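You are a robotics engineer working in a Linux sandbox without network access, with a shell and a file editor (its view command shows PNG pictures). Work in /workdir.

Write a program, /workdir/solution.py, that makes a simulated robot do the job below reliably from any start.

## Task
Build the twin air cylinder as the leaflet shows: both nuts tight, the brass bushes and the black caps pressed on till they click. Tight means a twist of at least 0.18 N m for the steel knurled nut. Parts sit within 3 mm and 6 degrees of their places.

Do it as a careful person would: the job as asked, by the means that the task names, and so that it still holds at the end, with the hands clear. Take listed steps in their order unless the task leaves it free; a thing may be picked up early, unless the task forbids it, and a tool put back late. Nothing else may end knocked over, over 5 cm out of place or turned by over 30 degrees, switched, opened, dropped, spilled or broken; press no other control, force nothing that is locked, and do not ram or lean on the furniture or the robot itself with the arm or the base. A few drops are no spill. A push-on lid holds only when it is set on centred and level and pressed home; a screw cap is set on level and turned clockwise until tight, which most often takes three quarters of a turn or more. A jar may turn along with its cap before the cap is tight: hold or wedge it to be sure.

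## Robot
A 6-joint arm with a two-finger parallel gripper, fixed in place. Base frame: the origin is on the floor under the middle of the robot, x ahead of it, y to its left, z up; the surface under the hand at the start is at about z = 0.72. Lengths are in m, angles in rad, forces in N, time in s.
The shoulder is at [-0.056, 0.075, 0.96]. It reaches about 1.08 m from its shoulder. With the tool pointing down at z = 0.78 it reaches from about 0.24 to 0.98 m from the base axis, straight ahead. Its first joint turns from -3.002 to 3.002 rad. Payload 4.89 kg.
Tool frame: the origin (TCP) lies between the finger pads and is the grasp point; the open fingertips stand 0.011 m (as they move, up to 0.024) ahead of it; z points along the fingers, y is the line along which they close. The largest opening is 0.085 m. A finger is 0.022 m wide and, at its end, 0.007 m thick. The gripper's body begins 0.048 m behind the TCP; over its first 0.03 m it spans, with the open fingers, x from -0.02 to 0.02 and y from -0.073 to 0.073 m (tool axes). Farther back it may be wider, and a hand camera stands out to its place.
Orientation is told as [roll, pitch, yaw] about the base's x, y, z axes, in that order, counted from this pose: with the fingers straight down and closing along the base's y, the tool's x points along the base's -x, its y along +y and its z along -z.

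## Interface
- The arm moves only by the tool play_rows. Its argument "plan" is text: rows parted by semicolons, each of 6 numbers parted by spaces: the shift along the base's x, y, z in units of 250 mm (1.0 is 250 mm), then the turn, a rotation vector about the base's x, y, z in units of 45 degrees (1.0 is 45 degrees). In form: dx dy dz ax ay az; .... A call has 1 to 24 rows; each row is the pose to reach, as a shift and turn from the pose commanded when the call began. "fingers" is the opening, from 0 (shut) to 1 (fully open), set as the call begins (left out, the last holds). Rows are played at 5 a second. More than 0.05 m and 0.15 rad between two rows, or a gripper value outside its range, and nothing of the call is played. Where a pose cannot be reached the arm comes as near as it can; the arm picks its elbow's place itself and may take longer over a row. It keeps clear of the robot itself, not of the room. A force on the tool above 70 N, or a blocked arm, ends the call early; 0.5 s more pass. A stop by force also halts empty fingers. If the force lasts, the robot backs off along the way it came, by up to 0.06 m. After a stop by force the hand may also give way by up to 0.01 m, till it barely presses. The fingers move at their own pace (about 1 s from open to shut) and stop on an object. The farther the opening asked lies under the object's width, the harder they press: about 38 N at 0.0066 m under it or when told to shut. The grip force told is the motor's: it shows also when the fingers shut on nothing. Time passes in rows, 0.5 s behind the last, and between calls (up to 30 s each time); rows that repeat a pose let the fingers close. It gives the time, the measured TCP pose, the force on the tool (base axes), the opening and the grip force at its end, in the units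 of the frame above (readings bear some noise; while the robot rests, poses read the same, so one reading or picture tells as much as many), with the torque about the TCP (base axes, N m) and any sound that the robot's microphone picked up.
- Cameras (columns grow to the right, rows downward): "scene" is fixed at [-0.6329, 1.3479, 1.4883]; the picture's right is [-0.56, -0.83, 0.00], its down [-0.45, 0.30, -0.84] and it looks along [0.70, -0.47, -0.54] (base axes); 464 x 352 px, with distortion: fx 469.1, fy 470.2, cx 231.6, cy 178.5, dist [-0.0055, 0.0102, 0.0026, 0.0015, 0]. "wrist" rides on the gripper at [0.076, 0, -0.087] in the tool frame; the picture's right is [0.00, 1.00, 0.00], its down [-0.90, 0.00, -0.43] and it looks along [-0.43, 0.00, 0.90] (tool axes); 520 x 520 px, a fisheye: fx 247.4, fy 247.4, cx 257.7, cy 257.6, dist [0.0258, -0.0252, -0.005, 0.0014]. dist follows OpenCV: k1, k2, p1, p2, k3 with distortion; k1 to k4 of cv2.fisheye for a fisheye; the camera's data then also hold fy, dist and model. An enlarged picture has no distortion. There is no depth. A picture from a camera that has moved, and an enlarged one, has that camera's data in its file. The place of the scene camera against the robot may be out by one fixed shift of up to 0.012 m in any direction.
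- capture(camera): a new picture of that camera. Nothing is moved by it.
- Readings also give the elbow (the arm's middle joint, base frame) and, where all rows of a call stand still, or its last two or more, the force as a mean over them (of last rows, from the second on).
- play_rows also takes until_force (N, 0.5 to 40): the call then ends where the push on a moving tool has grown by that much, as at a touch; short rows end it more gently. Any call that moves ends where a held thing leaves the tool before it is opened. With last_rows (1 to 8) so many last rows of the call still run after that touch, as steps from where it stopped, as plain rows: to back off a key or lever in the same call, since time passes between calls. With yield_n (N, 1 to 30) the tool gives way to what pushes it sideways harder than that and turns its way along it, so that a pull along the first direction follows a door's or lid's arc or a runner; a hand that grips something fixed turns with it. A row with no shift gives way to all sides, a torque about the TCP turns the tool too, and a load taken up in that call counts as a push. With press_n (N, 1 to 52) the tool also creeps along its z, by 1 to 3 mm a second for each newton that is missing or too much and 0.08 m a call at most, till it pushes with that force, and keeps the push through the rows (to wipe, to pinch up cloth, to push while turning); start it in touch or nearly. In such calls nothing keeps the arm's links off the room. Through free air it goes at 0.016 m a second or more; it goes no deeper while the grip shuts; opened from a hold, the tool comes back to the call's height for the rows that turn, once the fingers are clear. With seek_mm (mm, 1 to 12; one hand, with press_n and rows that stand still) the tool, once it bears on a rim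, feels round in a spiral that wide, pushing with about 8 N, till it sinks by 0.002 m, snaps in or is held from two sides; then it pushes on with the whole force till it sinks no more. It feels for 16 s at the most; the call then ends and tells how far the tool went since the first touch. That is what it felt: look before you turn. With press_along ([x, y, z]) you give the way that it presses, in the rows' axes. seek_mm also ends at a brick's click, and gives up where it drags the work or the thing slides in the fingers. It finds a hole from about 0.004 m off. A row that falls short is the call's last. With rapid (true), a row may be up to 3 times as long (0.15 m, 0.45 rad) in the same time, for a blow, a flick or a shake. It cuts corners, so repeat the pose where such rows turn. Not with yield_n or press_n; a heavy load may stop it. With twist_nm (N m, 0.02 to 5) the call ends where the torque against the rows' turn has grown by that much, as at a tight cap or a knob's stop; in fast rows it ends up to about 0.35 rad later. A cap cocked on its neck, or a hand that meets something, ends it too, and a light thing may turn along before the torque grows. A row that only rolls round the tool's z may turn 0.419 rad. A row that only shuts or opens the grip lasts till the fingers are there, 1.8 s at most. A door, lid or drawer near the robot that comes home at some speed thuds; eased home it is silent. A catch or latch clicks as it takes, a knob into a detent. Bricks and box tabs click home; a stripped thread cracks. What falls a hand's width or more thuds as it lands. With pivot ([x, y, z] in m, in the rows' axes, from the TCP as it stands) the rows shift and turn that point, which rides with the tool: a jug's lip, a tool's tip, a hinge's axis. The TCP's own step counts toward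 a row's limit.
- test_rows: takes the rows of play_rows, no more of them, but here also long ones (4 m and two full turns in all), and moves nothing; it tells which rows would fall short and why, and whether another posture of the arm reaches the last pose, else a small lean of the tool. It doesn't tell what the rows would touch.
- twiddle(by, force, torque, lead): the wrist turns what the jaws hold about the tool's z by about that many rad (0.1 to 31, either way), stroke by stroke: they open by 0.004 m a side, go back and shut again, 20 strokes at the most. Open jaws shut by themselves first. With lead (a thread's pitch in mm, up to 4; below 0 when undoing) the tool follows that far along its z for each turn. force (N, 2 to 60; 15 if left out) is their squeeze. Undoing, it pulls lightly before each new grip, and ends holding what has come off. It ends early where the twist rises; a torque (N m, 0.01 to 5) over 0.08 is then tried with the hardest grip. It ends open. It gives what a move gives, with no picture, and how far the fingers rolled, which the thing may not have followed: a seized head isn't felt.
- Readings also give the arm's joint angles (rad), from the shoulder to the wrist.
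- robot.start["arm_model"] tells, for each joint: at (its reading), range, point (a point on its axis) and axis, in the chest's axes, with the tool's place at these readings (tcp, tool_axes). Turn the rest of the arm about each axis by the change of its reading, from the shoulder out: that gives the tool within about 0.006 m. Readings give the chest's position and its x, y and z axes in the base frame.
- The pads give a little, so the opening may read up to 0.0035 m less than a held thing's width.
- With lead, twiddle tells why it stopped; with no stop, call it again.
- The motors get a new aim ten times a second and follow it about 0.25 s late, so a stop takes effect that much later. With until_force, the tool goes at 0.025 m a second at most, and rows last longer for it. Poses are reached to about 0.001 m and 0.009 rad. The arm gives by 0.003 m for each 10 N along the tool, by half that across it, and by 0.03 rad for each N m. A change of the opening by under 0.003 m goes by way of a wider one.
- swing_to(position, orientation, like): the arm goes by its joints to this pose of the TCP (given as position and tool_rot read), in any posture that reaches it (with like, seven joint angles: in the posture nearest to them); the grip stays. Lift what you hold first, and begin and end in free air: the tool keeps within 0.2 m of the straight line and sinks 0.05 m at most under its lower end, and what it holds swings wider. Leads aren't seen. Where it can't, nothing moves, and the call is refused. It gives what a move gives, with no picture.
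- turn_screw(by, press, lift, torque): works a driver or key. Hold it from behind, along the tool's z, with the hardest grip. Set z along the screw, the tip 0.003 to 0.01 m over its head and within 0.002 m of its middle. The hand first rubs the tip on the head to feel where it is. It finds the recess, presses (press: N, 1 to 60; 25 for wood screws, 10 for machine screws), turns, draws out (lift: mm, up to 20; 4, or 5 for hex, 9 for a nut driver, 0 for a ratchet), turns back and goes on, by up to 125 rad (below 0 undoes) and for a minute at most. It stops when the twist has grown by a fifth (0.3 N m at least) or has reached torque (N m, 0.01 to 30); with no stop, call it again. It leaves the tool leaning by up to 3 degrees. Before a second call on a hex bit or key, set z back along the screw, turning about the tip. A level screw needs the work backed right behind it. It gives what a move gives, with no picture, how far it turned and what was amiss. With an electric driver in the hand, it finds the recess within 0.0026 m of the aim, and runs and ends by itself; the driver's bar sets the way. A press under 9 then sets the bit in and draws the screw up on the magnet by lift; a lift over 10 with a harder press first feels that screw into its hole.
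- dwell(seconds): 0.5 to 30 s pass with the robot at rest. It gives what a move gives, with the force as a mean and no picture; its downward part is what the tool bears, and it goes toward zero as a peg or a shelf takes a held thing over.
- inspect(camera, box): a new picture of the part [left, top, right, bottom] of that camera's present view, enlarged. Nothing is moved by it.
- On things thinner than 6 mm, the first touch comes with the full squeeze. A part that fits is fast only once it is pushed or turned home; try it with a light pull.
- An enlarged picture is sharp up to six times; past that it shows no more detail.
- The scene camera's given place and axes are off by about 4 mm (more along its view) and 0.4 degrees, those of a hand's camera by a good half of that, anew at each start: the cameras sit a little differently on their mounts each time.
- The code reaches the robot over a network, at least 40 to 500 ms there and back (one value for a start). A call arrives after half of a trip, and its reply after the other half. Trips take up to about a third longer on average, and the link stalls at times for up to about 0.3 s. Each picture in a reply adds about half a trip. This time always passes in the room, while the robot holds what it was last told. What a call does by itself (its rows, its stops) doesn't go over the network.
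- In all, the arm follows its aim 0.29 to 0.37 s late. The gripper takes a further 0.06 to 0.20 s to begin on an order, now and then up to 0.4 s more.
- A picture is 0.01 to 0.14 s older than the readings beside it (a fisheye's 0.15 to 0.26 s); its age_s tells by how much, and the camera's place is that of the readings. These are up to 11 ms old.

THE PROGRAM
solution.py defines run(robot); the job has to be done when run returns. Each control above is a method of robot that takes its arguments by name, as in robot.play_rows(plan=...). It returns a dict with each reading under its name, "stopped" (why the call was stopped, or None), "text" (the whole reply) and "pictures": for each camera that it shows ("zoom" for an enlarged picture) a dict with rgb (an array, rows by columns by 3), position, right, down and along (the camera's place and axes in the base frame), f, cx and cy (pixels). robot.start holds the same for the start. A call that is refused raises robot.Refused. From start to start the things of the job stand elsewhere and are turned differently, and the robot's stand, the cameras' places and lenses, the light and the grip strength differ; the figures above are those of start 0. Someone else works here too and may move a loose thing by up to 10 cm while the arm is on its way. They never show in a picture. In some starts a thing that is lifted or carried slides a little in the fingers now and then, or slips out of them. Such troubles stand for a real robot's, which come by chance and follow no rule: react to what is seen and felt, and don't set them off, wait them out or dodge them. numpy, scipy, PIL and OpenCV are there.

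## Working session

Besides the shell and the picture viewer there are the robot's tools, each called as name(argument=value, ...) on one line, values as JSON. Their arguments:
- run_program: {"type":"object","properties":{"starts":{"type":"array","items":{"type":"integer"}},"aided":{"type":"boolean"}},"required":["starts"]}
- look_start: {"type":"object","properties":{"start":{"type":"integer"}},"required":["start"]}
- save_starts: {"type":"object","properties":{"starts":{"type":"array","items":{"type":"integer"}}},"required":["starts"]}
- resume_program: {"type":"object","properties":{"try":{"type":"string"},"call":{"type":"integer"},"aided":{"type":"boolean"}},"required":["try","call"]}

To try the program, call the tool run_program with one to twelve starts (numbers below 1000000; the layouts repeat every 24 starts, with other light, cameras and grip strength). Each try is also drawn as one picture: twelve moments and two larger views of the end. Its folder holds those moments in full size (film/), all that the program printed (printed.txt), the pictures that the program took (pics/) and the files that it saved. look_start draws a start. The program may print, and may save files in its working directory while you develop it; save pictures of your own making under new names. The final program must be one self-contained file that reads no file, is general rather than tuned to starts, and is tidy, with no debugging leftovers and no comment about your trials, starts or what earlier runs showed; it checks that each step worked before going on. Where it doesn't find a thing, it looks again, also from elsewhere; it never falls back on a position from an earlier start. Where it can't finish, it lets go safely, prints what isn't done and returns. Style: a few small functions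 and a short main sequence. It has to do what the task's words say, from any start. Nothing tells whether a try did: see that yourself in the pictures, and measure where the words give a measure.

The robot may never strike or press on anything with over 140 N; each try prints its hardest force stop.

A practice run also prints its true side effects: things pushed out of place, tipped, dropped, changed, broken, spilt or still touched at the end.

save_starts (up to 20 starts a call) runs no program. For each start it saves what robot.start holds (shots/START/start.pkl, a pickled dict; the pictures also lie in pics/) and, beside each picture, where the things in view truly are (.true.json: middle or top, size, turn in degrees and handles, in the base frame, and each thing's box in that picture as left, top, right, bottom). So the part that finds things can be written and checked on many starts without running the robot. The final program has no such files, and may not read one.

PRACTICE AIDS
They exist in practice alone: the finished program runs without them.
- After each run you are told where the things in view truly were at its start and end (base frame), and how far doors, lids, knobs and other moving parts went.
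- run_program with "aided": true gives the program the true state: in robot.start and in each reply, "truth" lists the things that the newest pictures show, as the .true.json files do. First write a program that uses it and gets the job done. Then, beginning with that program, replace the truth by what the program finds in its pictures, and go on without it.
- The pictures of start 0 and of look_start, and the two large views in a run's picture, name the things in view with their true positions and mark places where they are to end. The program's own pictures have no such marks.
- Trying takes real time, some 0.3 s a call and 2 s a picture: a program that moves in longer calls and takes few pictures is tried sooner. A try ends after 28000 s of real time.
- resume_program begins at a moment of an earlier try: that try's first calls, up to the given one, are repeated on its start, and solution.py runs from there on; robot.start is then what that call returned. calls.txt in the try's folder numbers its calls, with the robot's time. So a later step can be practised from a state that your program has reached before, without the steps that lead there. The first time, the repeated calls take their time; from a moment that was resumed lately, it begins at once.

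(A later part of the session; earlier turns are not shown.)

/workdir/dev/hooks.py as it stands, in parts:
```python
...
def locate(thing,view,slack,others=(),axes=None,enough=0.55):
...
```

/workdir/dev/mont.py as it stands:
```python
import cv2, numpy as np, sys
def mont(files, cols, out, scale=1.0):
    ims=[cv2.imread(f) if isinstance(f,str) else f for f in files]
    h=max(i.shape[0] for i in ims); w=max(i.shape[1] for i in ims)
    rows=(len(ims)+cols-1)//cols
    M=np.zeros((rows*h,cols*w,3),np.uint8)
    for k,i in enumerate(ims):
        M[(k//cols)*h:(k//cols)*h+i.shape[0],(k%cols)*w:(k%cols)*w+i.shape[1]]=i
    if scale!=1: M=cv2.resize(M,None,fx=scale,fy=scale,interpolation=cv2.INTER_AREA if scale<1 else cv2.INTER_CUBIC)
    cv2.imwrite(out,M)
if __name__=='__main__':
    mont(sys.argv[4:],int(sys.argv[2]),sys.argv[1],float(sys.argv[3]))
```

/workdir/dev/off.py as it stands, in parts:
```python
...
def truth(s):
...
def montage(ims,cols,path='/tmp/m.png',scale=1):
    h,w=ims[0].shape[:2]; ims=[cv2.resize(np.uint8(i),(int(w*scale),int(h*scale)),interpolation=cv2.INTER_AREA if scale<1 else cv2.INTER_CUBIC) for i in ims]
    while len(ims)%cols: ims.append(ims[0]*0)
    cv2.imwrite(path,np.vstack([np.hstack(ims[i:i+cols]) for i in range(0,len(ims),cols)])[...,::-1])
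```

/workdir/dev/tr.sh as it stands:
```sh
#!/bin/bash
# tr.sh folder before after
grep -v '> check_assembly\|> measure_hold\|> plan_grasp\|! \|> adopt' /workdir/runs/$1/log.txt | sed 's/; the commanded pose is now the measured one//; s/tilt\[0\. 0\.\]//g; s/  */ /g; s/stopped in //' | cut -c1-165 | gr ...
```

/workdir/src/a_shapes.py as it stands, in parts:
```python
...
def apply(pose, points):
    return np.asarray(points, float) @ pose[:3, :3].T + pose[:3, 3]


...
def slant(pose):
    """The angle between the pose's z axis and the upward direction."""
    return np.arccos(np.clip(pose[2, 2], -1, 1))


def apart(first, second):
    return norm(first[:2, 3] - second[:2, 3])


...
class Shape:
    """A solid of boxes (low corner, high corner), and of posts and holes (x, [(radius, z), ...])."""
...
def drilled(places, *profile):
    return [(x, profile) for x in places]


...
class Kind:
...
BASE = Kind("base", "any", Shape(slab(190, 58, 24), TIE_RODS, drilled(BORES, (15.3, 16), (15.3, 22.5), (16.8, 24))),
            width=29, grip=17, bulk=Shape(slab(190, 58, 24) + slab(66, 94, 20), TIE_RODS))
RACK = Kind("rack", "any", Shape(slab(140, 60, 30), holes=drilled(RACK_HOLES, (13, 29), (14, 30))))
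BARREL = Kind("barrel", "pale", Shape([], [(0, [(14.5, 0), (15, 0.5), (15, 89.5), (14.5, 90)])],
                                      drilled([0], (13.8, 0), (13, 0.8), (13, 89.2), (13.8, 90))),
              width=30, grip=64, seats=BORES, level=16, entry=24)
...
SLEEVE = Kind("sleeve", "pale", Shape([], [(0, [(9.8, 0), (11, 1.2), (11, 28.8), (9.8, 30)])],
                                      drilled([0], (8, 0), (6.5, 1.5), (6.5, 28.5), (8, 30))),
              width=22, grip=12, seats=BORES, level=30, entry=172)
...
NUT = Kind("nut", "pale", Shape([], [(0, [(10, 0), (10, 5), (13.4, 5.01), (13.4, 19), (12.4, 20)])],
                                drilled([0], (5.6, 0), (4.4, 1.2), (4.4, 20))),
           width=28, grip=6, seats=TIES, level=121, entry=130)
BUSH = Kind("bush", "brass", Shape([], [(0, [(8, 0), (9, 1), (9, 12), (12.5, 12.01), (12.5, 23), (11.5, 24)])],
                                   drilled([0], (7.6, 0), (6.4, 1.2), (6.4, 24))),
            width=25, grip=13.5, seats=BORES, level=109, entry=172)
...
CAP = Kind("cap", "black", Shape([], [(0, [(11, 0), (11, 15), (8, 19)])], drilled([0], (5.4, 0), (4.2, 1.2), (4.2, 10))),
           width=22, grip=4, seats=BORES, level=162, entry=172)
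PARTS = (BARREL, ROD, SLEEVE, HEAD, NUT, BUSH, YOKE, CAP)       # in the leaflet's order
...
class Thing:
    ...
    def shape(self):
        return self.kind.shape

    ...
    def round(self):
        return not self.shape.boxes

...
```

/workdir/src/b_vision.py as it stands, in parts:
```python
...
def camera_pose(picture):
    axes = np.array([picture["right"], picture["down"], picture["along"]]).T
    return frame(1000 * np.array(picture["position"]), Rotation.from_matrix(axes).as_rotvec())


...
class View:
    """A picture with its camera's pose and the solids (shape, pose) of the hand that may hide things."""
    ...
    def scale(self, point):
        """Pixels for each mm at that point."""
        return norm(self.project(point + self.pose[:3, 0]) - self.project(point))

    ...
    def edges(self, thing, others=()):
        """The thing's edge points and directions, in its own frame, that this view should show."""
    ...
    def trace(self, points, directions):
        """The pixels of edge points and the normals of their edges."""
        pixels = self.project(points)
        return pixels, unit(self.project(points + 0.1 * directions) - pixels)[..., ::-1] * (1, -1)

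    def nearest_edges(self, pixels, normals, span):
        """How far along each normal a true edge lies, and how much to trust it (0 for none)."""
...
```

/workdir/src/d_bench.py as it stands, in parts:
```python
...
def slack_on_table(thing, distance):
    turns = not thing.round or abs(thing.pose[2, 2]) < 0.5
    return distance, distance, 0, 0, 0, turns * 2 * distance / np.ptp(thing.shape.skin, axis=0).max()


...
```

```bash
cd /workdir && for s in 22; do echo "== $s"; dev/tr.sh 017_start$s 9 10 | grep -v 'leaflet\|> sc\|> sea\|> rec\|fingers.: [01]\.[0-9][0-9]\|fingers.: 1'; done; grep 'likeness barrel' runs/017_start5/log.txt | cut -c1-130 | head -12; grep -h 'hold \[' runs/017*/log.txt | sed 's/.*hold//' | awk '{gsub(/[][]|tilt/," "); if ($1>1.5||$1<-1.5||$4>20||$4<-20||$5>20||$5<-20) print}'
```

```text
== 22
#151 t319 see pick_up sleeve 0.95 [319.8 746.2 719. ] yaw0.0 d [0.5 0.1 0. ] f041
#152 t321 . swin 1 [320. 746. 779.5] j1.07 F [0.1, -1.2, -0.1] Tz 0.02 w36.2 
#153 t323 . play 3 [320.1 745.9 779.5] j1.07 F [-0.01, -0.27, 0.12] Tz -0.01 w36.2 
#154 t325 . play 6 {'until_force': 7} [319.9 746. 754.7] j1.07 F [0.3, -0.6, 0.0] Tz -0.01 w36.2 
#155 t327 . play 1 {'fingers': 0.0} [319.8 746. 754.4] j1.07 F [0.01, -0.23, 0.06] Tz -0.01 w21.6 
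#155 t327 grasp [319.3 746.1 754.9] yaw0.0 open36 via None
#156 t329 . play 3 [319.4 747.3 794.6] j1.07 F [0.3, 0.2, 0.2] Tz -0.01 w0.0 
#156 t329 > line_up sleeve+26 102
#157 t330 . play 15 [319.5 747.1 793.9] j1.07 F [0.3, 0.1, -0.6] Tz -0.03 w0.0 row 1: the held thing left the tool
#157 t330 TROUBLE row 1: the held thing left the tool
#159 t336 . play 14 [319.6 747.6 932.3] j1.07 F [0.2, -0.1, -0.3] Tz 0.02 w5.8 
#162 t343 see likeness sleeve 0.88 [320.1 746.7 719. ] yaw0.0 d [-1.2 -0.6 0. ] pale f042
#162 t343 at [320.1 746.7 719. ] yaw0.0
#162 t343 > fit sleeve+26
#162 t343 > pick_up sleeve+26
--
#430 t925 . play 24 {'press_n': 6} [574.2 544.1 871.7] j-2.20 F [0.11, 0.01, -0.68] Tz -0.01 w24.8 
#431 t926 . play 2 {'press_n': 6} [574.3 543.9 866.7] j-2.20 F [0.1, 0.11, -0.77] Tz 0.02 w24.8 
#432 t928 . play 2 {'press_n': 6} [574.6 543.8 864.8] j-2.20 F [-0.39, -0.9, 3.53] Tz 0.0 w24.8 
#433 t930 . play 2 {'press_n': 6} [574.6 543.8 864.8] j-2.20 F [-1.4, -1.44, 5.78] Tz 0.02 w24.8 
#433 t930 > press_till_click bush+26
#434 t932 . play 5 {'press_n': 12} [574.6 543.8 864.8] j-2.20 F [-2.2, -1.47, 10.37] Tz 0.01 w24.8 
#435 t935 . play 10 {'press_n': 2} [574.6 543.8 864.8] j-2.20 F [-0.25, -0.18, 2.84] Tz -0.03 w24.8 
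#436 t937 . play 5 {'press_n': 20} [574.6 543.8 864.8] j-2.20 F [-2.82, -1.82, 16.45] Tz -0.03 w24.8 
#437 t940 . play 10 {'press_n': 2} [574.6 543.8 864.8] j-2.20 F [-0.04, -0.08, 3.28] Tz 0.0 w24.8 
#437 t940 TROUBLE the bush did not click
#438 t943 . play 8 [573.4 544.9 940.6] j-2.20 F [0.9, -0.1, -0.3] Tz 0.0 w24.8 
#438 t943 > fit bush+26
#438 t943 > line_up bush+26 109
#439 t945 . play 4 [574.3 543.1 961.9] j-2.20 F [-0.29, -0.06, -0.24] Tz -0.01 w24.8 
#440 t945 see check_assembly head 0.85 [598.3 536.2 820. ] yaw162.7 d [-0.1 0.1 0. ] f073
#441 t945 see measure_hold bush 0.89 [573.4 543.4 925. ] tilt[-3. 1.] yaw162.6 d [ 0.1 -0.1 -0. ] f074
#441 t945 hold [ 1. 0. -36.9] tilt[ 3. -2.] yaw0.2
#441 t945 see line_up piston rod 0.88 [573.2 544.4 735. ] yaw162.7 d [-0.3 0.5 0. ] f075
--
#444 t956 . play 24 {'press_n': 6} [574.1 544.1 871.5] j-2.20 F [0.08, -0.02, -0.59] Tz 0.0 w24.8 
#445 t958 . play 2 {'press_n': 6} [574.2 544.2 866.7] j-2.20 F [-0.02, 0.12, -0.57] Tz -0.01 w24.8 
#446 t960 . play 2 {'press_n': 6} [574.3 543.7 864.7] j-2.20 F [-0.9, -0.98, 4.03] Tz -0.01 w24.8 
#447 t961 . play 2 {'press_n': 6} [574.3 543.7 864.7] j-2.20 F [-1.08, -1.61, 6.0] Tz 0.0 w24.8 
#447 t961 > press_till_click bush+26
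#448 t963 . play 5 {'press_n': 12} [574.3 543.7 864.7] j-2.20 F [-1.85, -1.65, 10.65] Tz 0.02 w24.8 
#449 t966 . play 10 {'press_n': 2} [574.3 543.7 864.7] j-2.20 F [-0.35, -0.18, 2.85] Tz 0.0 w24.8 
#450 t968 . play 5 {'press_n': 20} [574.3 543.7 864.7] j-2.20 F [-2.47, -1.94, 16.25] Tz -0.02 w24.8 
#451 t972 . play 10 {'press_n': 2} [574.3 543.7 864.7] j-2.20 F [-0.23, -0.05, 3.66] Tz -0.01 w24.8 
#451 t972 TROUBLE the bush did not click
#452 t974 . play 8 [574.8 544.7 940.8] j-2.20 F [-0.1, 0.4, 0.0] Tz -0.03 w24.8 
#452 t974 > fit bush+26
#452 t974 > line_up bush+26 109
#453 t977 . play 4 [573.9 543.6 962.2] j-2.20 F [-0.65, -0.08, -0.07] Tz 0.01 w24.8 
#454 t977 see check_assembly head 0.85 [598.5 536.2 820. ] yaw162.6 d [ 0.2 -0. 0. ] f076
#455 t977 see measure_hold bush 0.90 [572.7 544.1 925.1] tilt[ 4. -3.] yaw162.6 d [-0. 0. -0.2] f077
#455 t977 hold [ 1. -0. -37.1] tilt[ 3. -2.] yaw0.2
#455 t977 see line_up piston rod 0.89 [573.4 544.4 735. ] yaw162.6 d [-0.3 0.5 0. ] f078
--
#471 t1014 see pick_up yoke 0.97 [598.1 215.7 719. ] yaw102.5 d [-0.1 0.4 0. ] f080
#472 t1017 . swin 1 [598.2 216.3 761.9] j-1.64 F [0.2, 0.1, 0.0] Tz 0.0 w39.9 
#473 t1018 . play 3 [598.2 216.1 761.5] j-1.64 F [0.14, -0.22, 0.18] Tz -0.02 w39.9 
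#474 t1020 . play 4 {'until_force': 7} [597.8 215.4 744.9] j-1.64 F [0.0, -0.3, 0.4] Tz 0.0 w39.9 
#475 t1022 . play 1 {'fingers': 0.0} [597.8 215.4 744.9] j-1.64 F [-0.18, -0.14, 0.07] Tz 0.01 w25.9 
#475 t1022 grasp [598.2 215.2 744.6] yaw0.0 open40 via None
#476 t1024 . play 3 [597.5 216.8 776.7] j-1.64 F [0.5, 0.3, 0.3] Tz 0.02 w25.9 
#476 t1024 > line_up yoke 150
#477 t1028 . play 15 [598.8 452.5 924.5] j-2.05 F [-0.8, 1.7, -0.1] Tz -0.01 w0.0 thud row 13: the held thing left the tool
#477 t1028 TROUBLE row 13: the held thing left the tool
#479 t1031 . play 1 [601.1 446.1 931.9] j-2.05 F [0.7, 0.4, -0.4] Tz 0.02 w5.9 
#482 t1034 see likeness yoke 0.98 [595.6 304.6 719. ] yaw119.6 d [-1.6 1.2 0. ] red f081
#482 t1034 at [595.6 304.6 719. ] yaw119.6
#482 t1034 > fit yoke
--
#484 t1043 see pick_up yoke 0.96 [595.7 304.5 719. ] yaw119.6 d [ 0.1 -0.1 0. ] f082
#485 t1046 . swin 1 [595.9 304.6 761.6] j-1.79 F [0.5, 0.4, 0.0] Tz -0.03 w40.3 
#486 t1048 . play 3 [595.9 304.6 761.8] j-1.79 F [-0.04, -0.29, 0.03] Tz 0.02 w40.3 
#487 t1050 . play 4 {'until_force': 7} [594.3 305.4 743.7] j-1.79 F [0.8, -0.2, -0.2] Tz 0.0 w40.3 
#488 t1051 . play 1 {'fingers': 0.0} [594.3 305.4 743.8] j-1.79 F [0.27, -0.16, 0.09] Tz 0.03 w25.7 
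#488 t1051 grasp [595.6 304.6 744.6] yaw0.0 open40 via None
#489 t1053 . play 3 [596.1 306.3 776.1] j-1.79 F [0.2, -0.4, 0.1] Tz -0.02 w3.7 
#489 t1053 > line_up yoke 150
#490 t1054 . play 13 [596. 306.2 776.4] j-1.79 F [0.2, 0.4, 0.0] Tz 0.03 w0.1 row 1: the held thing left the tool
#490 t1054 TROUBLE row 1: the held thing left the tool
#492 t1060 . play 16 [595.6 306.9 932.7] j-1.79 F [0.9, -0.6, 0.4] Tz -0.01 w5.8 
#495 t1064 see likeness yoke 0.91 [601.4 306.9 719. ] yaw108.8 d [-1.3 0.7 0. ] red f083
#495 t1064 at [601.4 306.9 719. ] yaw108.8
#495 t1064 > fit yoke
#495 t1064 > pick_up yoke
#3 t9      see likeness barrel 0.56 [436.1 657.6 720. ] tilt[0. 0.] yaw0.0 d [-0.7 -0.4  0. ] pale f001
#11 t18      see likeness barrel 0.62 [437.4 656.8 720. ] tilt[0. 0.] yaw0.0 d [-3.2  2.7  0. ] pale f009
#22 t32      see likeness barrel 0.54 [953.7 724.6 720. ] tilt[0. 0.] yaw0.0 d [-1.8  4.7  0. ] pale f018
#23 t32      see likeness barrel 0.56 [783.9 357.1 720. ] tilt[0. 0.] yaw0.0 d [-0.5  0.2  0. ] pale f020
#26 t32      see likeness barrel 0.57 [873.1 780.3 720. ] tilt[0. 0.] yaw0.0 d [-1.3 -5.6  0. ] pale f021
#32 t46      see likeness barrel 0.63 [784.3 355.6 720. ] tilt[0. 0.] yaw0.0 d [-0.5  0.5  0. ] pale f026
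#44 t72      see likeness barrel 0.66 [781. 361. 720.] tilt[0. 0.] yaw0.0 d [ 1.4 -0.9  0. ] pale f029
#51 t80      see likeness barrel 0.58 [430.6 658.8 720. ] tilt[0. 0.] yaw0.0 d [0.  0.2 0. ] pale f030
#58 t87      see likeness barrel 0.60 [430.1 662.9 720. ] tilt[0. 0.] yaw0.0 d [ 2.3 -4.3  0. ] pale f031
#63 t99      see likeness barrel 0.62 [433.1 662.6 720. ] tilt[0. 0.] yaw0.0 d [-2.7 -0.9  0. ] pale f032
#70 t111      see likeness barrel 0.64 [437.8 662.4 720. ] tilt[0. 0.] yaw0.0 d [ 0.3 -0.   0. ] pale f033
#73 t111      see likeness barrel 0.55 [942.9 731.8 735. ] tilt[ 585. -811.] yaw-54.2 d [1.8 0.7 0. ] black f034
   -3.6  -0.  -26.9    312.   2.  yaw-0.0
   -1.   -0.  -29.5    103.   2.  yaw0.2
   -9.    0.2 -37.1    317.  -0.  yaw-0.0
   -4.2   0.2 -31.     192.   1.  yaw0.1
    2.    0.2 -37.9    -1.  1.  yaw0.1
    7.2  -0.6 -88.2    -97.  11.  yaw0.2
  -24.3  -0.7 -87.3    321.  12.  yaw0.1
    2.9   0.2 -41.3    -96.   1.  yaw-0.0
    7.    0.  -88.7    -100.    1.  yaw-0.2
  -11.7  -0.1 -25.6    647.  -0.  yaw-0.3
   18.2  -1.  -35.8    -770.    9.  yaw-177.8
   -8.    0.  -39.9    311.  -3.  yaw-0.1
  -12.2  -0.  -27.4    645.   1.  yaw0.0
   -9.8  -0.1 -33.5    533.  -0.  yaw-0.1
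    2.8   0.  -28.3    -319.    1.  yaw-0.1
     2.2    0.3 -132.2     2. -4.  yaw-0.1
   -11.3    0.3 -133.     103.  -3.  yaw0.1
   -7.2  -0.1 -27.7    434.  -5.  yaw0.3
    3.    0.  -31.6    -192.    0.  yaw0.1
    3.9  -0.  -30.5    -198.   -1.  yaw0.0
    1.7  -0.  -28.6    -0.  2.  yaw-0.1
   -2.9  -0.  -27.1    202.   1.  yaw-0.0
  -10.9   0.1 -28.4    550.  -2.  yaw0.1
   -2.    0.1 -31.5    189.   0.  yaw-0.1
   -1.7   0.1 -28.5    97. -4.  yaw0.0
```

```bash
cd /workdir && python3 dev/mont.py /tmp/m.png 3 0.75 runs/017_start5/f0{01,09,20,26}.jpg runs/017_start0/f09{2,8}.jpg; cat > /tmp/c.py <<'EOF'
exec(open('/workdir/dev/off.py').read())
import collections
D=collections.defaultdict(list)
K={k.name:k for k in PARTS+(BASE,RACK)}
for f in sorted(glob.glob('/workdir/runs/01[7-9]*/col.pkl')):
    s=int(f.split('start')[1].split('/')[0]); T=truth(s)
    for who,k,share,pose,name,rgb,ref in pickle.load(open(f,'rb')):
        t=Thing(K[k],pose)
        if who!='likeness' or not t.upright: continue
        if not (any(u.kind is t.kind and apart(u.pose,pose)<7 for u in T) or share>.9): continue
        P=t.shape.skin; r,g,b=(rgb[P[:,2]>.5*t.height]+4).T
        D[k].append((share,np.median(r/g),np.median(b/r),np.percentile(b/r,25),np.median(b/r)/(ref[0,2]/ref[0,0]),np.median(g)/ref[1,1],np.percentile(g,25)/ref[1,1],ref[0,2]/ref[0,0]))
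print('share r/g b/r b/r25 b/r-rel g/ref g25/ref table b/r')
for k,v in D.items(): print(k,len(v)); print('  min',np.min(v,0)); print('  med',np.median(v,0)); print('  max',np.max(v,0))
EOF
python3 /tmp/c.py; grep -h 'see calibrate base' runs/017_start{22,3,20}/log.txt | cut -c1-120
```

```text
share r/g b/r b/r25 b/r-rel g/ref g25/ref table b/r
yoke 14
  min [0.87 2.39 0.28 0.27 0.37 0.38 0.38 0.74]
  med [0.93 2.67 0.34 0.32 0.4  0.43 0.42 0.82]
  max [0.98 3.   0.38 0.37 0.44 0.54 0.52 0.9 ]
bush 21
  min [0.84 1.   0.26 0.26 0.34 0.83 0.83 0.74]
  med [0.88 1.2  0.31 0.31 0.38 1.11 1.08 0.81]
  max [0.95 1.28 0.61 0.59 0.69 1.59 1.58 0.9 ]
cap 27
  min [0.77 0.88 0.83 0.83 1.09 0.21 0.21 0.75]
  med [0.93 0.94 1.02 1.   1.18 0.33 0.28 0.8 ]
  max [1.   1.09 1.11 1.09 1.33 0.45 0.41 0.94]
nut 21
  min [0.56 0.88 0.89 0.89 1.13 0.94 0.93 0.74]
  med [0.75 0.96 1.   1.   1.24 1.21 1.19 0.83]
  max [0.87 1.04 1.14 1.14 1.3  1.59 1.59 0.92]
head 11
  min [0.59 0.49 2.38 2.16 2.87 0.56 0.55 0.77]
  med [0.77 0.56 3.02 2.81 3.47 0.61 0.6  0.86]
  max [0.9  0.67 3.59 3.35 3.96 0.72 0.68 0.92]
sleeve 24
  min [0.59 0.94 0.83 0.82 1.06 1.15 1.1  0.74]
  med [0.79 0.97 0.92 0.9  1.1  1.28 1.19 0.83]
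  max [0.91 1.04 0.99 0.98 1.14 1.41 1.3  0.93]
rack 10
  min [0.58 0.87 1.01 0.99 1.32 0.64 0.61 0.76]
  med [0.74 0.89 1.13 1.11 1.35 0.66 0.63 0.84]
  max [0.85 0.98 1.23 1.17 1.38 0.72 0.69 0.9 ]
base 10
  min [0.67 0.93 0.76 0.75 0.99 0.37 0.35 0.75]
  med [0.77 0.98 0.95 0.88 1.05 0.61 0.46 0.84]
  max [0.87 1.08 1.09 1.01 1.27 0.99 0.78 0.96]
barrel 40
  min [0.56 0.85 0.9  0.84 1.11 0.46 0.37 0.75]
  med [0.66 0.92 1.01 0.94 1.22 0.62 0.55 0.84]
  max [0.83 0.97 1.18 1.12 1.31 0.79 0.71 0.94]
#44 t85    see calibrate base 0.89 [594.  538.1 716.9] tilt[0. 0.] yaw163.0 d [-1.7 -2.2 -3.1]  
#46 t90    see calibrate base 0.90 [598.9 538.9 715.4] tilt[0. 0.] yaw163.0 d [ 3.2 -1.4 -4.6]  
#48 t95    see calibrate base 0.89 [601.8 535.8 716.9] tilt[0. 0.] yaw162.9 d [ 6.2 -4.6 -3.1]  
#50 t100    see calibrate base 0.89 [601.3 532.1 718. ] tilt[0. 0.] yaw162.9 d [ 5.6 -8.2 -2. ]  
#52 t105    see calibrate base 0.91 [596.7 531.4 716.9] tilt[0. 0.] yaw163.0 d [ 1.  -9.  -3.1]  
#31 t40    see calibrate base 0.77 [275.2 641.  719.4] tilt[0. 0.] yaw104.0 d [ 0.6 -0.  -0.6]  
#33 t45    see calibrate base 0.86 [274.2 640.7 719.5] tilt[0. 0.] yaw104.0 d [-0.4 -0.3 -0.5]  
#35 t49    see calibrate base 0.86 [274.2 641.8 719.2] tilt[0. 0.] yaw104.0 d [-0.4  0.8 -0.8]  
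#37 t53    see calibrate base 0.89 [274.3 642.1 719.5] tilt[0. 0.] yaw103.9 d [-0.3  1.1 -0.5]  
#39 t57    see calibrate base 0.86 [275.1 641.8 719.3] tilt[0. 0.] yaw104.0 d [ 0.5  0.8 -0.7]  
#59 t89    see calibrate base 0.79 [840.2 431.3 719.2] tilt[0. 0.] yaw51.6 d [-1.6  2.6 -0.8]  
#61 t94    see calibrate base 0.86 [842.4 425.8 718.9] tilt[0. 0.] yaw51.6 d [ 0.6 -2.8 -1.1]  
#63 t99    see calibrate base 0.86 [838.3 421.8 718.6] tilt[0. 0.] yaw51.6 d [-3.5 -6.9 -1.4]  
#65 t103    see calibrate base 0.88 [833.7 423.1 719.6] tilt[0. 0.] yaw51.6 d [-8.2 -5.6 -0.4]  
#67 t108    see calibrate base 0.77 [832.2 427.4 719.2] tilt[0. 0.] yaw51.6 d [-9.6 -1.2 -0.8]  
```

View /tmp/m.png

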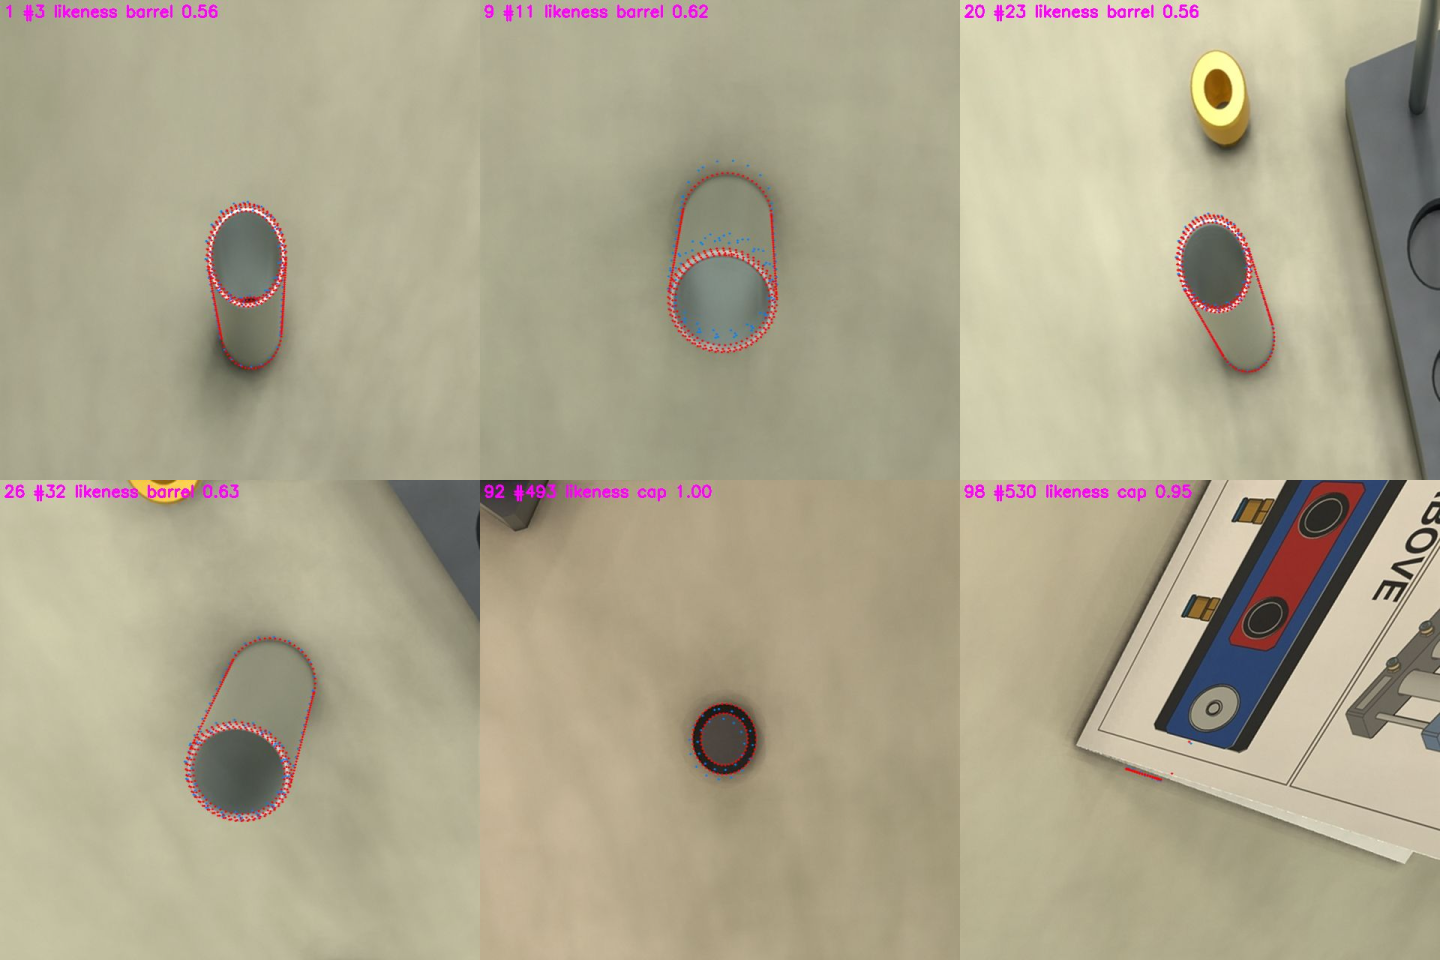

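```bash
cd /workdir && ls runs/017_start5/pics | head -8; ls runs/017_start5/pics | wc -l; cat runs/017_start5/pics/003*.json | head -c 600; echo; head -5 runs/017_start5/calls.txt | cut -c1-150; du -sh runs; df -h . | tail -1; grep -h 'see measure_hold' runs/01[67]*/log.txt | sed 's/piston //; s/ \[.* d / /; s/[][]/ /g' | awk '{if ($7>1.6||$7<-1.6||$8>1.6||$8<-1.6||$9>1.3||$9<-1.3||$6<0.7) print}'
```

```text
000_scene.json
000_scene.png
000_wrist.json
000_wrist.png
003_wrist.json
003_wrist.png
004_zoom.json
004_zoom.png
332
{"position": [0.3299, 0.6882, 1.1557], "right": [-0.3708, -0.9288, 0.0026], "down": [-0.8392, 0.3362, 0.4274], "along": [-0.3978, 0.1563, -0.9041], "f": 247.4, "cx": 257.7, "cy": 257.6, "fy": 247.4, "dist": [0.0258, -0.0252, -0.005, 0.0014], "model": "fisheye", "age_s": 0.233}
1 8.7 s play_rows
2 8.9 s capture
3 14.1 s inspect
4 14.9 s inspect
5 17.8 s play_rows
907M	runs
/dev/vda        252G  2.3G   79G   3% /
#155 t261        see measure_hold sleeve 0.69  -0.   0.2 -0.3   f043
#155 t261        see measure_hold sleeve 0.69  -0.  0.  0.   f044
#400 t846        see measure_hold bush 0.84  -0.4  0.  -2.1   f066
#416 t874        see measure_hold bush 0.84  -0.2 -0.  -6.3   f069
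#121 t189        see measure_hold rod 0.68   0.1  0.4 -0.4   f034
#121 t189        see measure_hold rod 0.68  -0.  0. -0.   f035
#121 t189        see measure_hold rod 0.69   0. -0. -0.   f036
#164 t302        see measure_hold head 0.62   1.3  5.  -1.3   f047
#164 t302        see measure_hold head 0.85   0.9  0.9 -1.9   f048
#147 t268        see measure_hold rod 0.69   0.3 -0.2  0.1   f037
#288 t566        see measure_hold nut 0.70   3.2 -0.  -0.9   f060
#447 t876        see measure_hold yoke 0.90   2.  -1.2  0.2   f077
#401 t675        see measure_hold bush 0.83  -0.  -0.1 -2.6   f069
#98 t169        see measure_hold rod 0.68   0.1 -0.8 -0.4   f029
#98 t169        see measure_hold rod 0.68   0. -0. -0.   f030
#98 t169        see measure_hold rod 0.69  -0.  0. -0.   f031
#121 t211        see measure_hold rod 0.65  -0.2 -0.7 -0.2   f036
#121 t211        see measure_hold rod 0.65  -0.  0. -0.   f037
#121 t211        see measure_hold rod 0.65  -0. -0.  0.   f038
```

```bash
cd /workdir && cat > dev/idt.py <<'EOF'
exec(open('/workdir/dev/off.py').read())
import collections,re
K={k.name:k for k in PARTS+(BASE,RACK)}
def load(d,call):
    f=glob.glob(f'{d}/pics/{call+1:03d}_*.json')[0]; p=json.load(open(f)); p['rgb']=cv2.imread(f[:-4]+'png')[...,::-1]; return View(p,camera_pose(p))
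def cases(pat):
    for d in sorted(glob.glob('/workdir/runs/'+pat)):
        s=int(d.split('start')[1]); T=truth(s); calls={l.split()[-1]:int(l.split()[0][1:]) for l in open(d+'/log.txt') if 'see likeness' in l}
        C=pickle.load(open(d+'/col.pkl','rb')); T+=[Thing(K[c[1]],c[3]) for c in C if c[0]=='pick_up']
        for who,k,share,pose,name,rgb,ref in C:
            if who=='likeness' and name in calls: yield d,calls[name],Thing(K[k],pose),share,any(u.kind.name==k and apart(u.pose,pose)<9 and abs(slant(u.pose)-slant(pose))<.5 for u in T),name
if __name__=='__main__':
    alt={'a':Shape([], [(0, [(15, 0), (15, 90)])], drilled([0], (13.3, 0), (13.3, 90))),
         'b':Shape([], [(0, [(15, 0), (15, 90)])], drilled([0], (13, 0), (13, 90))),
         'c':Shape([], [(0, [(14.9, 0), (14.9, 90)])], drilled([0], (13.6, 0), (13.6, 90)))}
    R=collections.defaultdict(list)
    for d,call,t,share,ok,name in cases('017*'):
        if t.kind is not BARREL: R[t.kind.name,ok].append(share); continue
        v=load(d,call); R['barrel',ok].append(share)
        for a,sh in alt.items():
            u=Thing(Kind('b','any',sh),t.pose); R['barrel-'+a,ok].append(locate(u,v,slack_on_table(u,3),enough=0) or 0)
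    for k in sorted(R): print(k,len(R[k]),np.sort(R[k])[:7] if k[1] else np.sort(R[k])[::-1][:7],'med %.2f'%np.median(R[k]))
EOF
python3 dev/idt.py
```

```text
Traceback (most recent call last):
  File "/workdir/dev/idt.py", line 19, in <module>
    v=load(d,call); R['barrel',ok].append(share)
  File "/workdir/dev/idt.py", line 5, in load
    f=glob.glob(f'{d}/pics/{call+1:03d}_*.json')[0]; p=json.load(open(f)); p['rgb']=cv2.imread(f[:-4]+'png')[...,::-1]; return View(p,camera_pose(p))
      ~~~~~~~~~~~~~~~~~~~~~~~~~~~~~~~~~~~~~~~~~~^^^
IndexError: list index out of range
```

```bash
cd /workdir && ls runs/017_start5/pics/*.json | xargs -n1 basename | head -14 | tr '\n' ' '; head -13 runs/017_start5/calls.txt | awk '{printf "%s:%s ",$1,$4}'
```

```text
000_scene.json 000_wrist.json 003_wrist.json 004_zoom.json 006_zoom.json 008_wrist.json 009_zoom.json 011_zoom.json 012_zoom.json 013_zoom.json 014_zoom.json 015_zoom.json 016_zoom.json 017_zoom.json 1:play_rows 2:capture 3:inspect 4:inspect 5:play_rows 6:capture 7:inspect 8:inspect 9:inspect 10:inspect 11:inspect 12:inspect 13:inspect xargs: basename: terminated by signal 13
```

```bash
cd /workdir && python3 - <<'EOF'
p='/workdir/dev/idt.py'; t=open(p).read()
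t=t.replace("""    f=glob.glob(f'{d}/pics/{call+1:03d}_*.json')[0];""","""    shots=[int(l.split()[0]) for l in open(d+'/calls.txt') if l.split()[-1] in('capture','inspect')]
    F=sorted(glob.glob(d+'/pics/*.json'),key=lambda f:int(os.path.basename(f).split('_')[0]))
    f=F[shots.index(call)-len(shots)];""")
open(p,'w').write(t)
EOF
python3 dev/idt.py
```

```text
('barrel', False) 6 [0.64 0.61 0.57 0.56 0.56 0.55] med 0.56
('barrel', True) 40 [0.56 0.56 0.56 0.58 0.6  0.6  0.61] med 0.66
('barrel-a', False) 6 [0.81 0.68 0.68 0.57 0.42 0.26] med 0.62
('barrel-a', True) 40 [0.55 0.56 0.57 0.58 0.58 0.58 0.59] med 0.69
('barrel-b', False) 6 [0.81 0.68 0.68 0.56 0.42 0.23] med 0.62
('barrel-b', True) 40 [0.48 0.49 0.49 0.5  0.53 0.55 0.57] med 0.64
('barrel-c', False) 6 [0.8  0.7  0.56 0.56 0.41 0.25] med 0.56
('barrel-c', True) 40 [0.55 0.62 0.62 0.62 0.63 0.64 0.64] med 0.73
('base', True) 10 [0.67 0.7  0.74 0.75 0.76 0.79 0.8 ] med 0.77
('bush', True) 21 [0.84 0.84 0.86 0.86 0.87 0.87 0.87] med 0.88
('cap', False) 14 [0.95 0.8  0.76 0.71 0.7  0.65 0.62] med 0.62
('cap', True) 27 [0.77 0.8  0.8  0.82 0.83 0.85 0.85] med 0.93
('head', True) 11 [0.59 0.64 0.73 0.73 0.77 0.77 0.79] med 0.77
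('nut', False) 1 [0.59] med 0.59
('nut', True) 21 [0.56 0.68 0.71 0.72 0.73 0.73 0.74] med 0.75
('rack', True) 10 [0.58 0.6  0.64 0.65 0.73 0.76 0.81] med 0.74
('sleeve', True) 25 [0.59 0.64 0.65 0.71 0.74 0.75 0.76] med 0.80
('yoke', True) 15 [0.8  0.87 0.88 0.89 0.89 0.91 0.92] med 0.93
```

```bash
cd /workdir && cat > /tmp/i2.py <<'EOF'
__name__='x'
exec(open('/workdir/dev/idt.py').read())
sh=Shape([], [(0, [(14.9, 0), (14.9, 90)])], drilled([0], (13.6, 0), (13.6, 90)))
ims=[];fa=[]
for d,call,t,share,ok,name in cases('017*'):
    if (t.kind is BARREL and (share<.6 or not ok)) or (ok and share<.62) or (not ok and t.kind is NUT):
        v=load(d,call); u=Thing(Kind('b','any',sh),t.pose) if t.kind is BARREL else t; s=locate(u,v,slack_on_table(u,3),enough=0) or 0
        P,D=v.edges(u); px,n=v.trace(apply(u.pose,P),D@u.pose[:3,:3].T); o,tr=v.nearest_edges(px,n,2.)
        c=(px.min(0)+px.max(0))/2; h=np.ptp(px,axis=0).max()/2+12; k=160/h
        im=cv2.warpAffine(np.ascontiguousarray(v.picture['rgb']),np.array([[k,0,160-k*c[0]],[0,k,160-k*c[1]]]),(320,320),flags=cv2.INTER_CUBIC)
        for p,a,b in zip(px,o,tr):
            if not(b>0 and abs(a)<1): cv2.circle(im,tuple(np.int32((p-c)*k+160)),1,(255,0,0) if b==0 else (0,0,255),-1)
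        cv2.putText(im,'%s %.2f %.2f g%.1f'%(ok,share,s,v.grain),(3,15),0,.5,(255,0,255),1); (ims if ok else fa).append(im)
montage(ims[:8]+fa[:7],5,scale=.85)
EOF
python3 /tmp/i2.py
```

```text
(no output)
```

View /tmp/m.png

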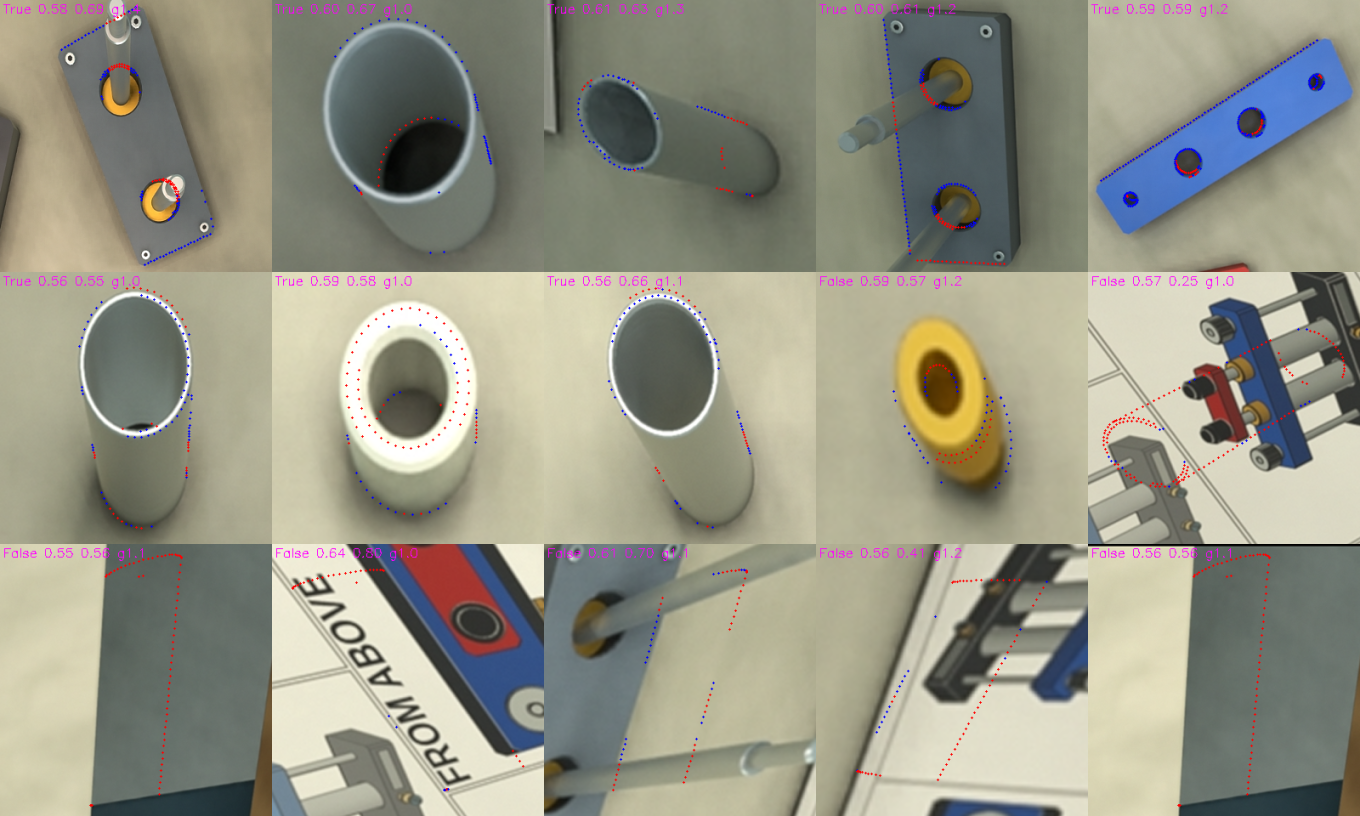

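```bash
cd /workdir && cat > /tmp/i3.py <<'EOF'
__name__='x'
exec(open('/workdir/dev/idt.py').read())
R=collections.defaultdict(list)
def cover(v,u,cell):
    P,D=v.edges(u); px,n=v.trace(apply(u.pose,P),D@u.pose[:3,:3].T); sc=v.scale(u.middle); o,tr=v.nearest_edges(px,n,max(2,.6*sc))
    c=np.round(px/sc/cell)@(1,1j); f=(tr>0)&(abs(o)<max(1,.3*sc))
    return len(set(c[f]))/len(set(c))
for d,call,t,share,ok,name in cases('017*'):
    v=load(d,call); locate(t,v,slack_on_table(t,3),enough=0)
    R[t.kind.name,ok].append(cover(v,t,4))
    if ok and t.round and t.kind is not BARREL:
        for k in (SLEEVE,NUT,CAP,BUSH):
            if k is not t.kind:
                u=Thing(k,t.pose); locate(u,v,slack_on_table(u,6),enough=0); R[k.name+' on '+t.kind.name,False].append(cover(v,u,4))
for k in sorted(R): print(k,len(R[k]),np.sort(R[k])[:7] if k[1] else np.sort(R[k])[::-1][:7],'med %.2f'%np.median(R[k]))
EOF
python3 /tmp/i3.py
```

```text
('barrel', False) 6 [0.81 0.6  0.51 0.48 0.48 0.38] med 0.49
('barrel', True) 40 [0.71 0.78 0.78 0.79 0.81 0.81 0.81] med 0.88
('base', True) 10 [0.79 0.84 0.87 0.9  0.91 0.91 0.92] med 0.91
('bush', True) 21 [0.95 0.95 0.96 0.96 0.96 0.98 0.98] med 0.98
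('bush on cap', False) 27 [0.67 0.66 0.64 0.62 0.62 0.62 0.62] med 0.57
('bush on nut', False) 21 [0.55 0.55 0.54 0.54 0.53 0.52 0.52] med 0.51
('bush on sleeve', False) 25 [0.98 0.86 0.8  0.8  0.8  0.79 0.79] med 0.69
('cap', False) 14 [0.78 0.74 0.72 0.71 0.66 0.65 0.64] med 0.62
('cap', True) 27 [0.9  0.91 0.94 0.94 0.95 0.96 0.97] med 1.00
('cap on bush', False) 21 [0.74 0.66 0.64 0.63 0.61 0.61 0.58] med 0.54
('cap on nut', False) 21 [0.6  0.57 0.57 0.54 0.54 0.53 0.51] med 0.50
('cap on sleeve', False) 25 [0.86 0.84 0.83 0.81 0.8  0.8  0.78] med 0.68
('head', True) 11 [0.77 0.79 0.83 0.85 0.89 0.89 0.91] med 0.89
('nut', False) 1 [0.65] med 0.65
('nut', True) 21 [0.71 0.81 0.9  0.92 0.92 0.92 0.92] med 0.94
('nut on bush', False) 21 [0.8  0.79 0.78 0.77 0.77 0.76 0.74] med 0.69
('nut on cap', False) 27 [0.75 0.75 0.7  0.68 0.68 0.68 0.67] med 0.62
('nut on sleeve', False) 25 [0.83 0.81 0.81 0.78 0.76 0.76 0.74] med 0.69
('rack', True) 10 [0.64 0.68 0.71 0.74 0.79 0.83 0.85] med 0.81
('sleeve', True) 25 [0.7  0.8  0.85 0.85 0.85 0.86 0.87] med 0.92
('sleeve on bush', False) 21 [0.76 0.76 0.7  0.7  0.7  0.69 0.69] med 0.67
('sleeve on cap', False) 27 [0.84 0.79 0.76 0.75 0.74 0.74 0.74] med 0.63
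('sleeve on nut', False) 21 [0.55 0.54 0.54 0.53 0.51 0.5  0.5 ] med 0.48
('yoke', True) 15 [0.68 0.76 0.89 0.92 0.93 0.97 0.99] med 0.99
```

```bash
cd /workdir && cat > /tmp/i4.py <<'EOF'
__name__='x'
exec(open('/workdir/dev/idt.py').read())
ims=[]
for d in ('017_start0','017_start22'):
    d='/workdir/runs/'+d
    for l in open(d+'/log.txt'):
        if 'see check_seated sleeve' in l or 'see check_seated piston' in l: ims.append(cv2.resize(np.ascontiguousarray(load(d,int(l.split()[0][1:])).picture['rgb']),(300,300)))
montage(ims,4)
EOF
python3 /tmp/i4.py
```

```text
(no output)
```

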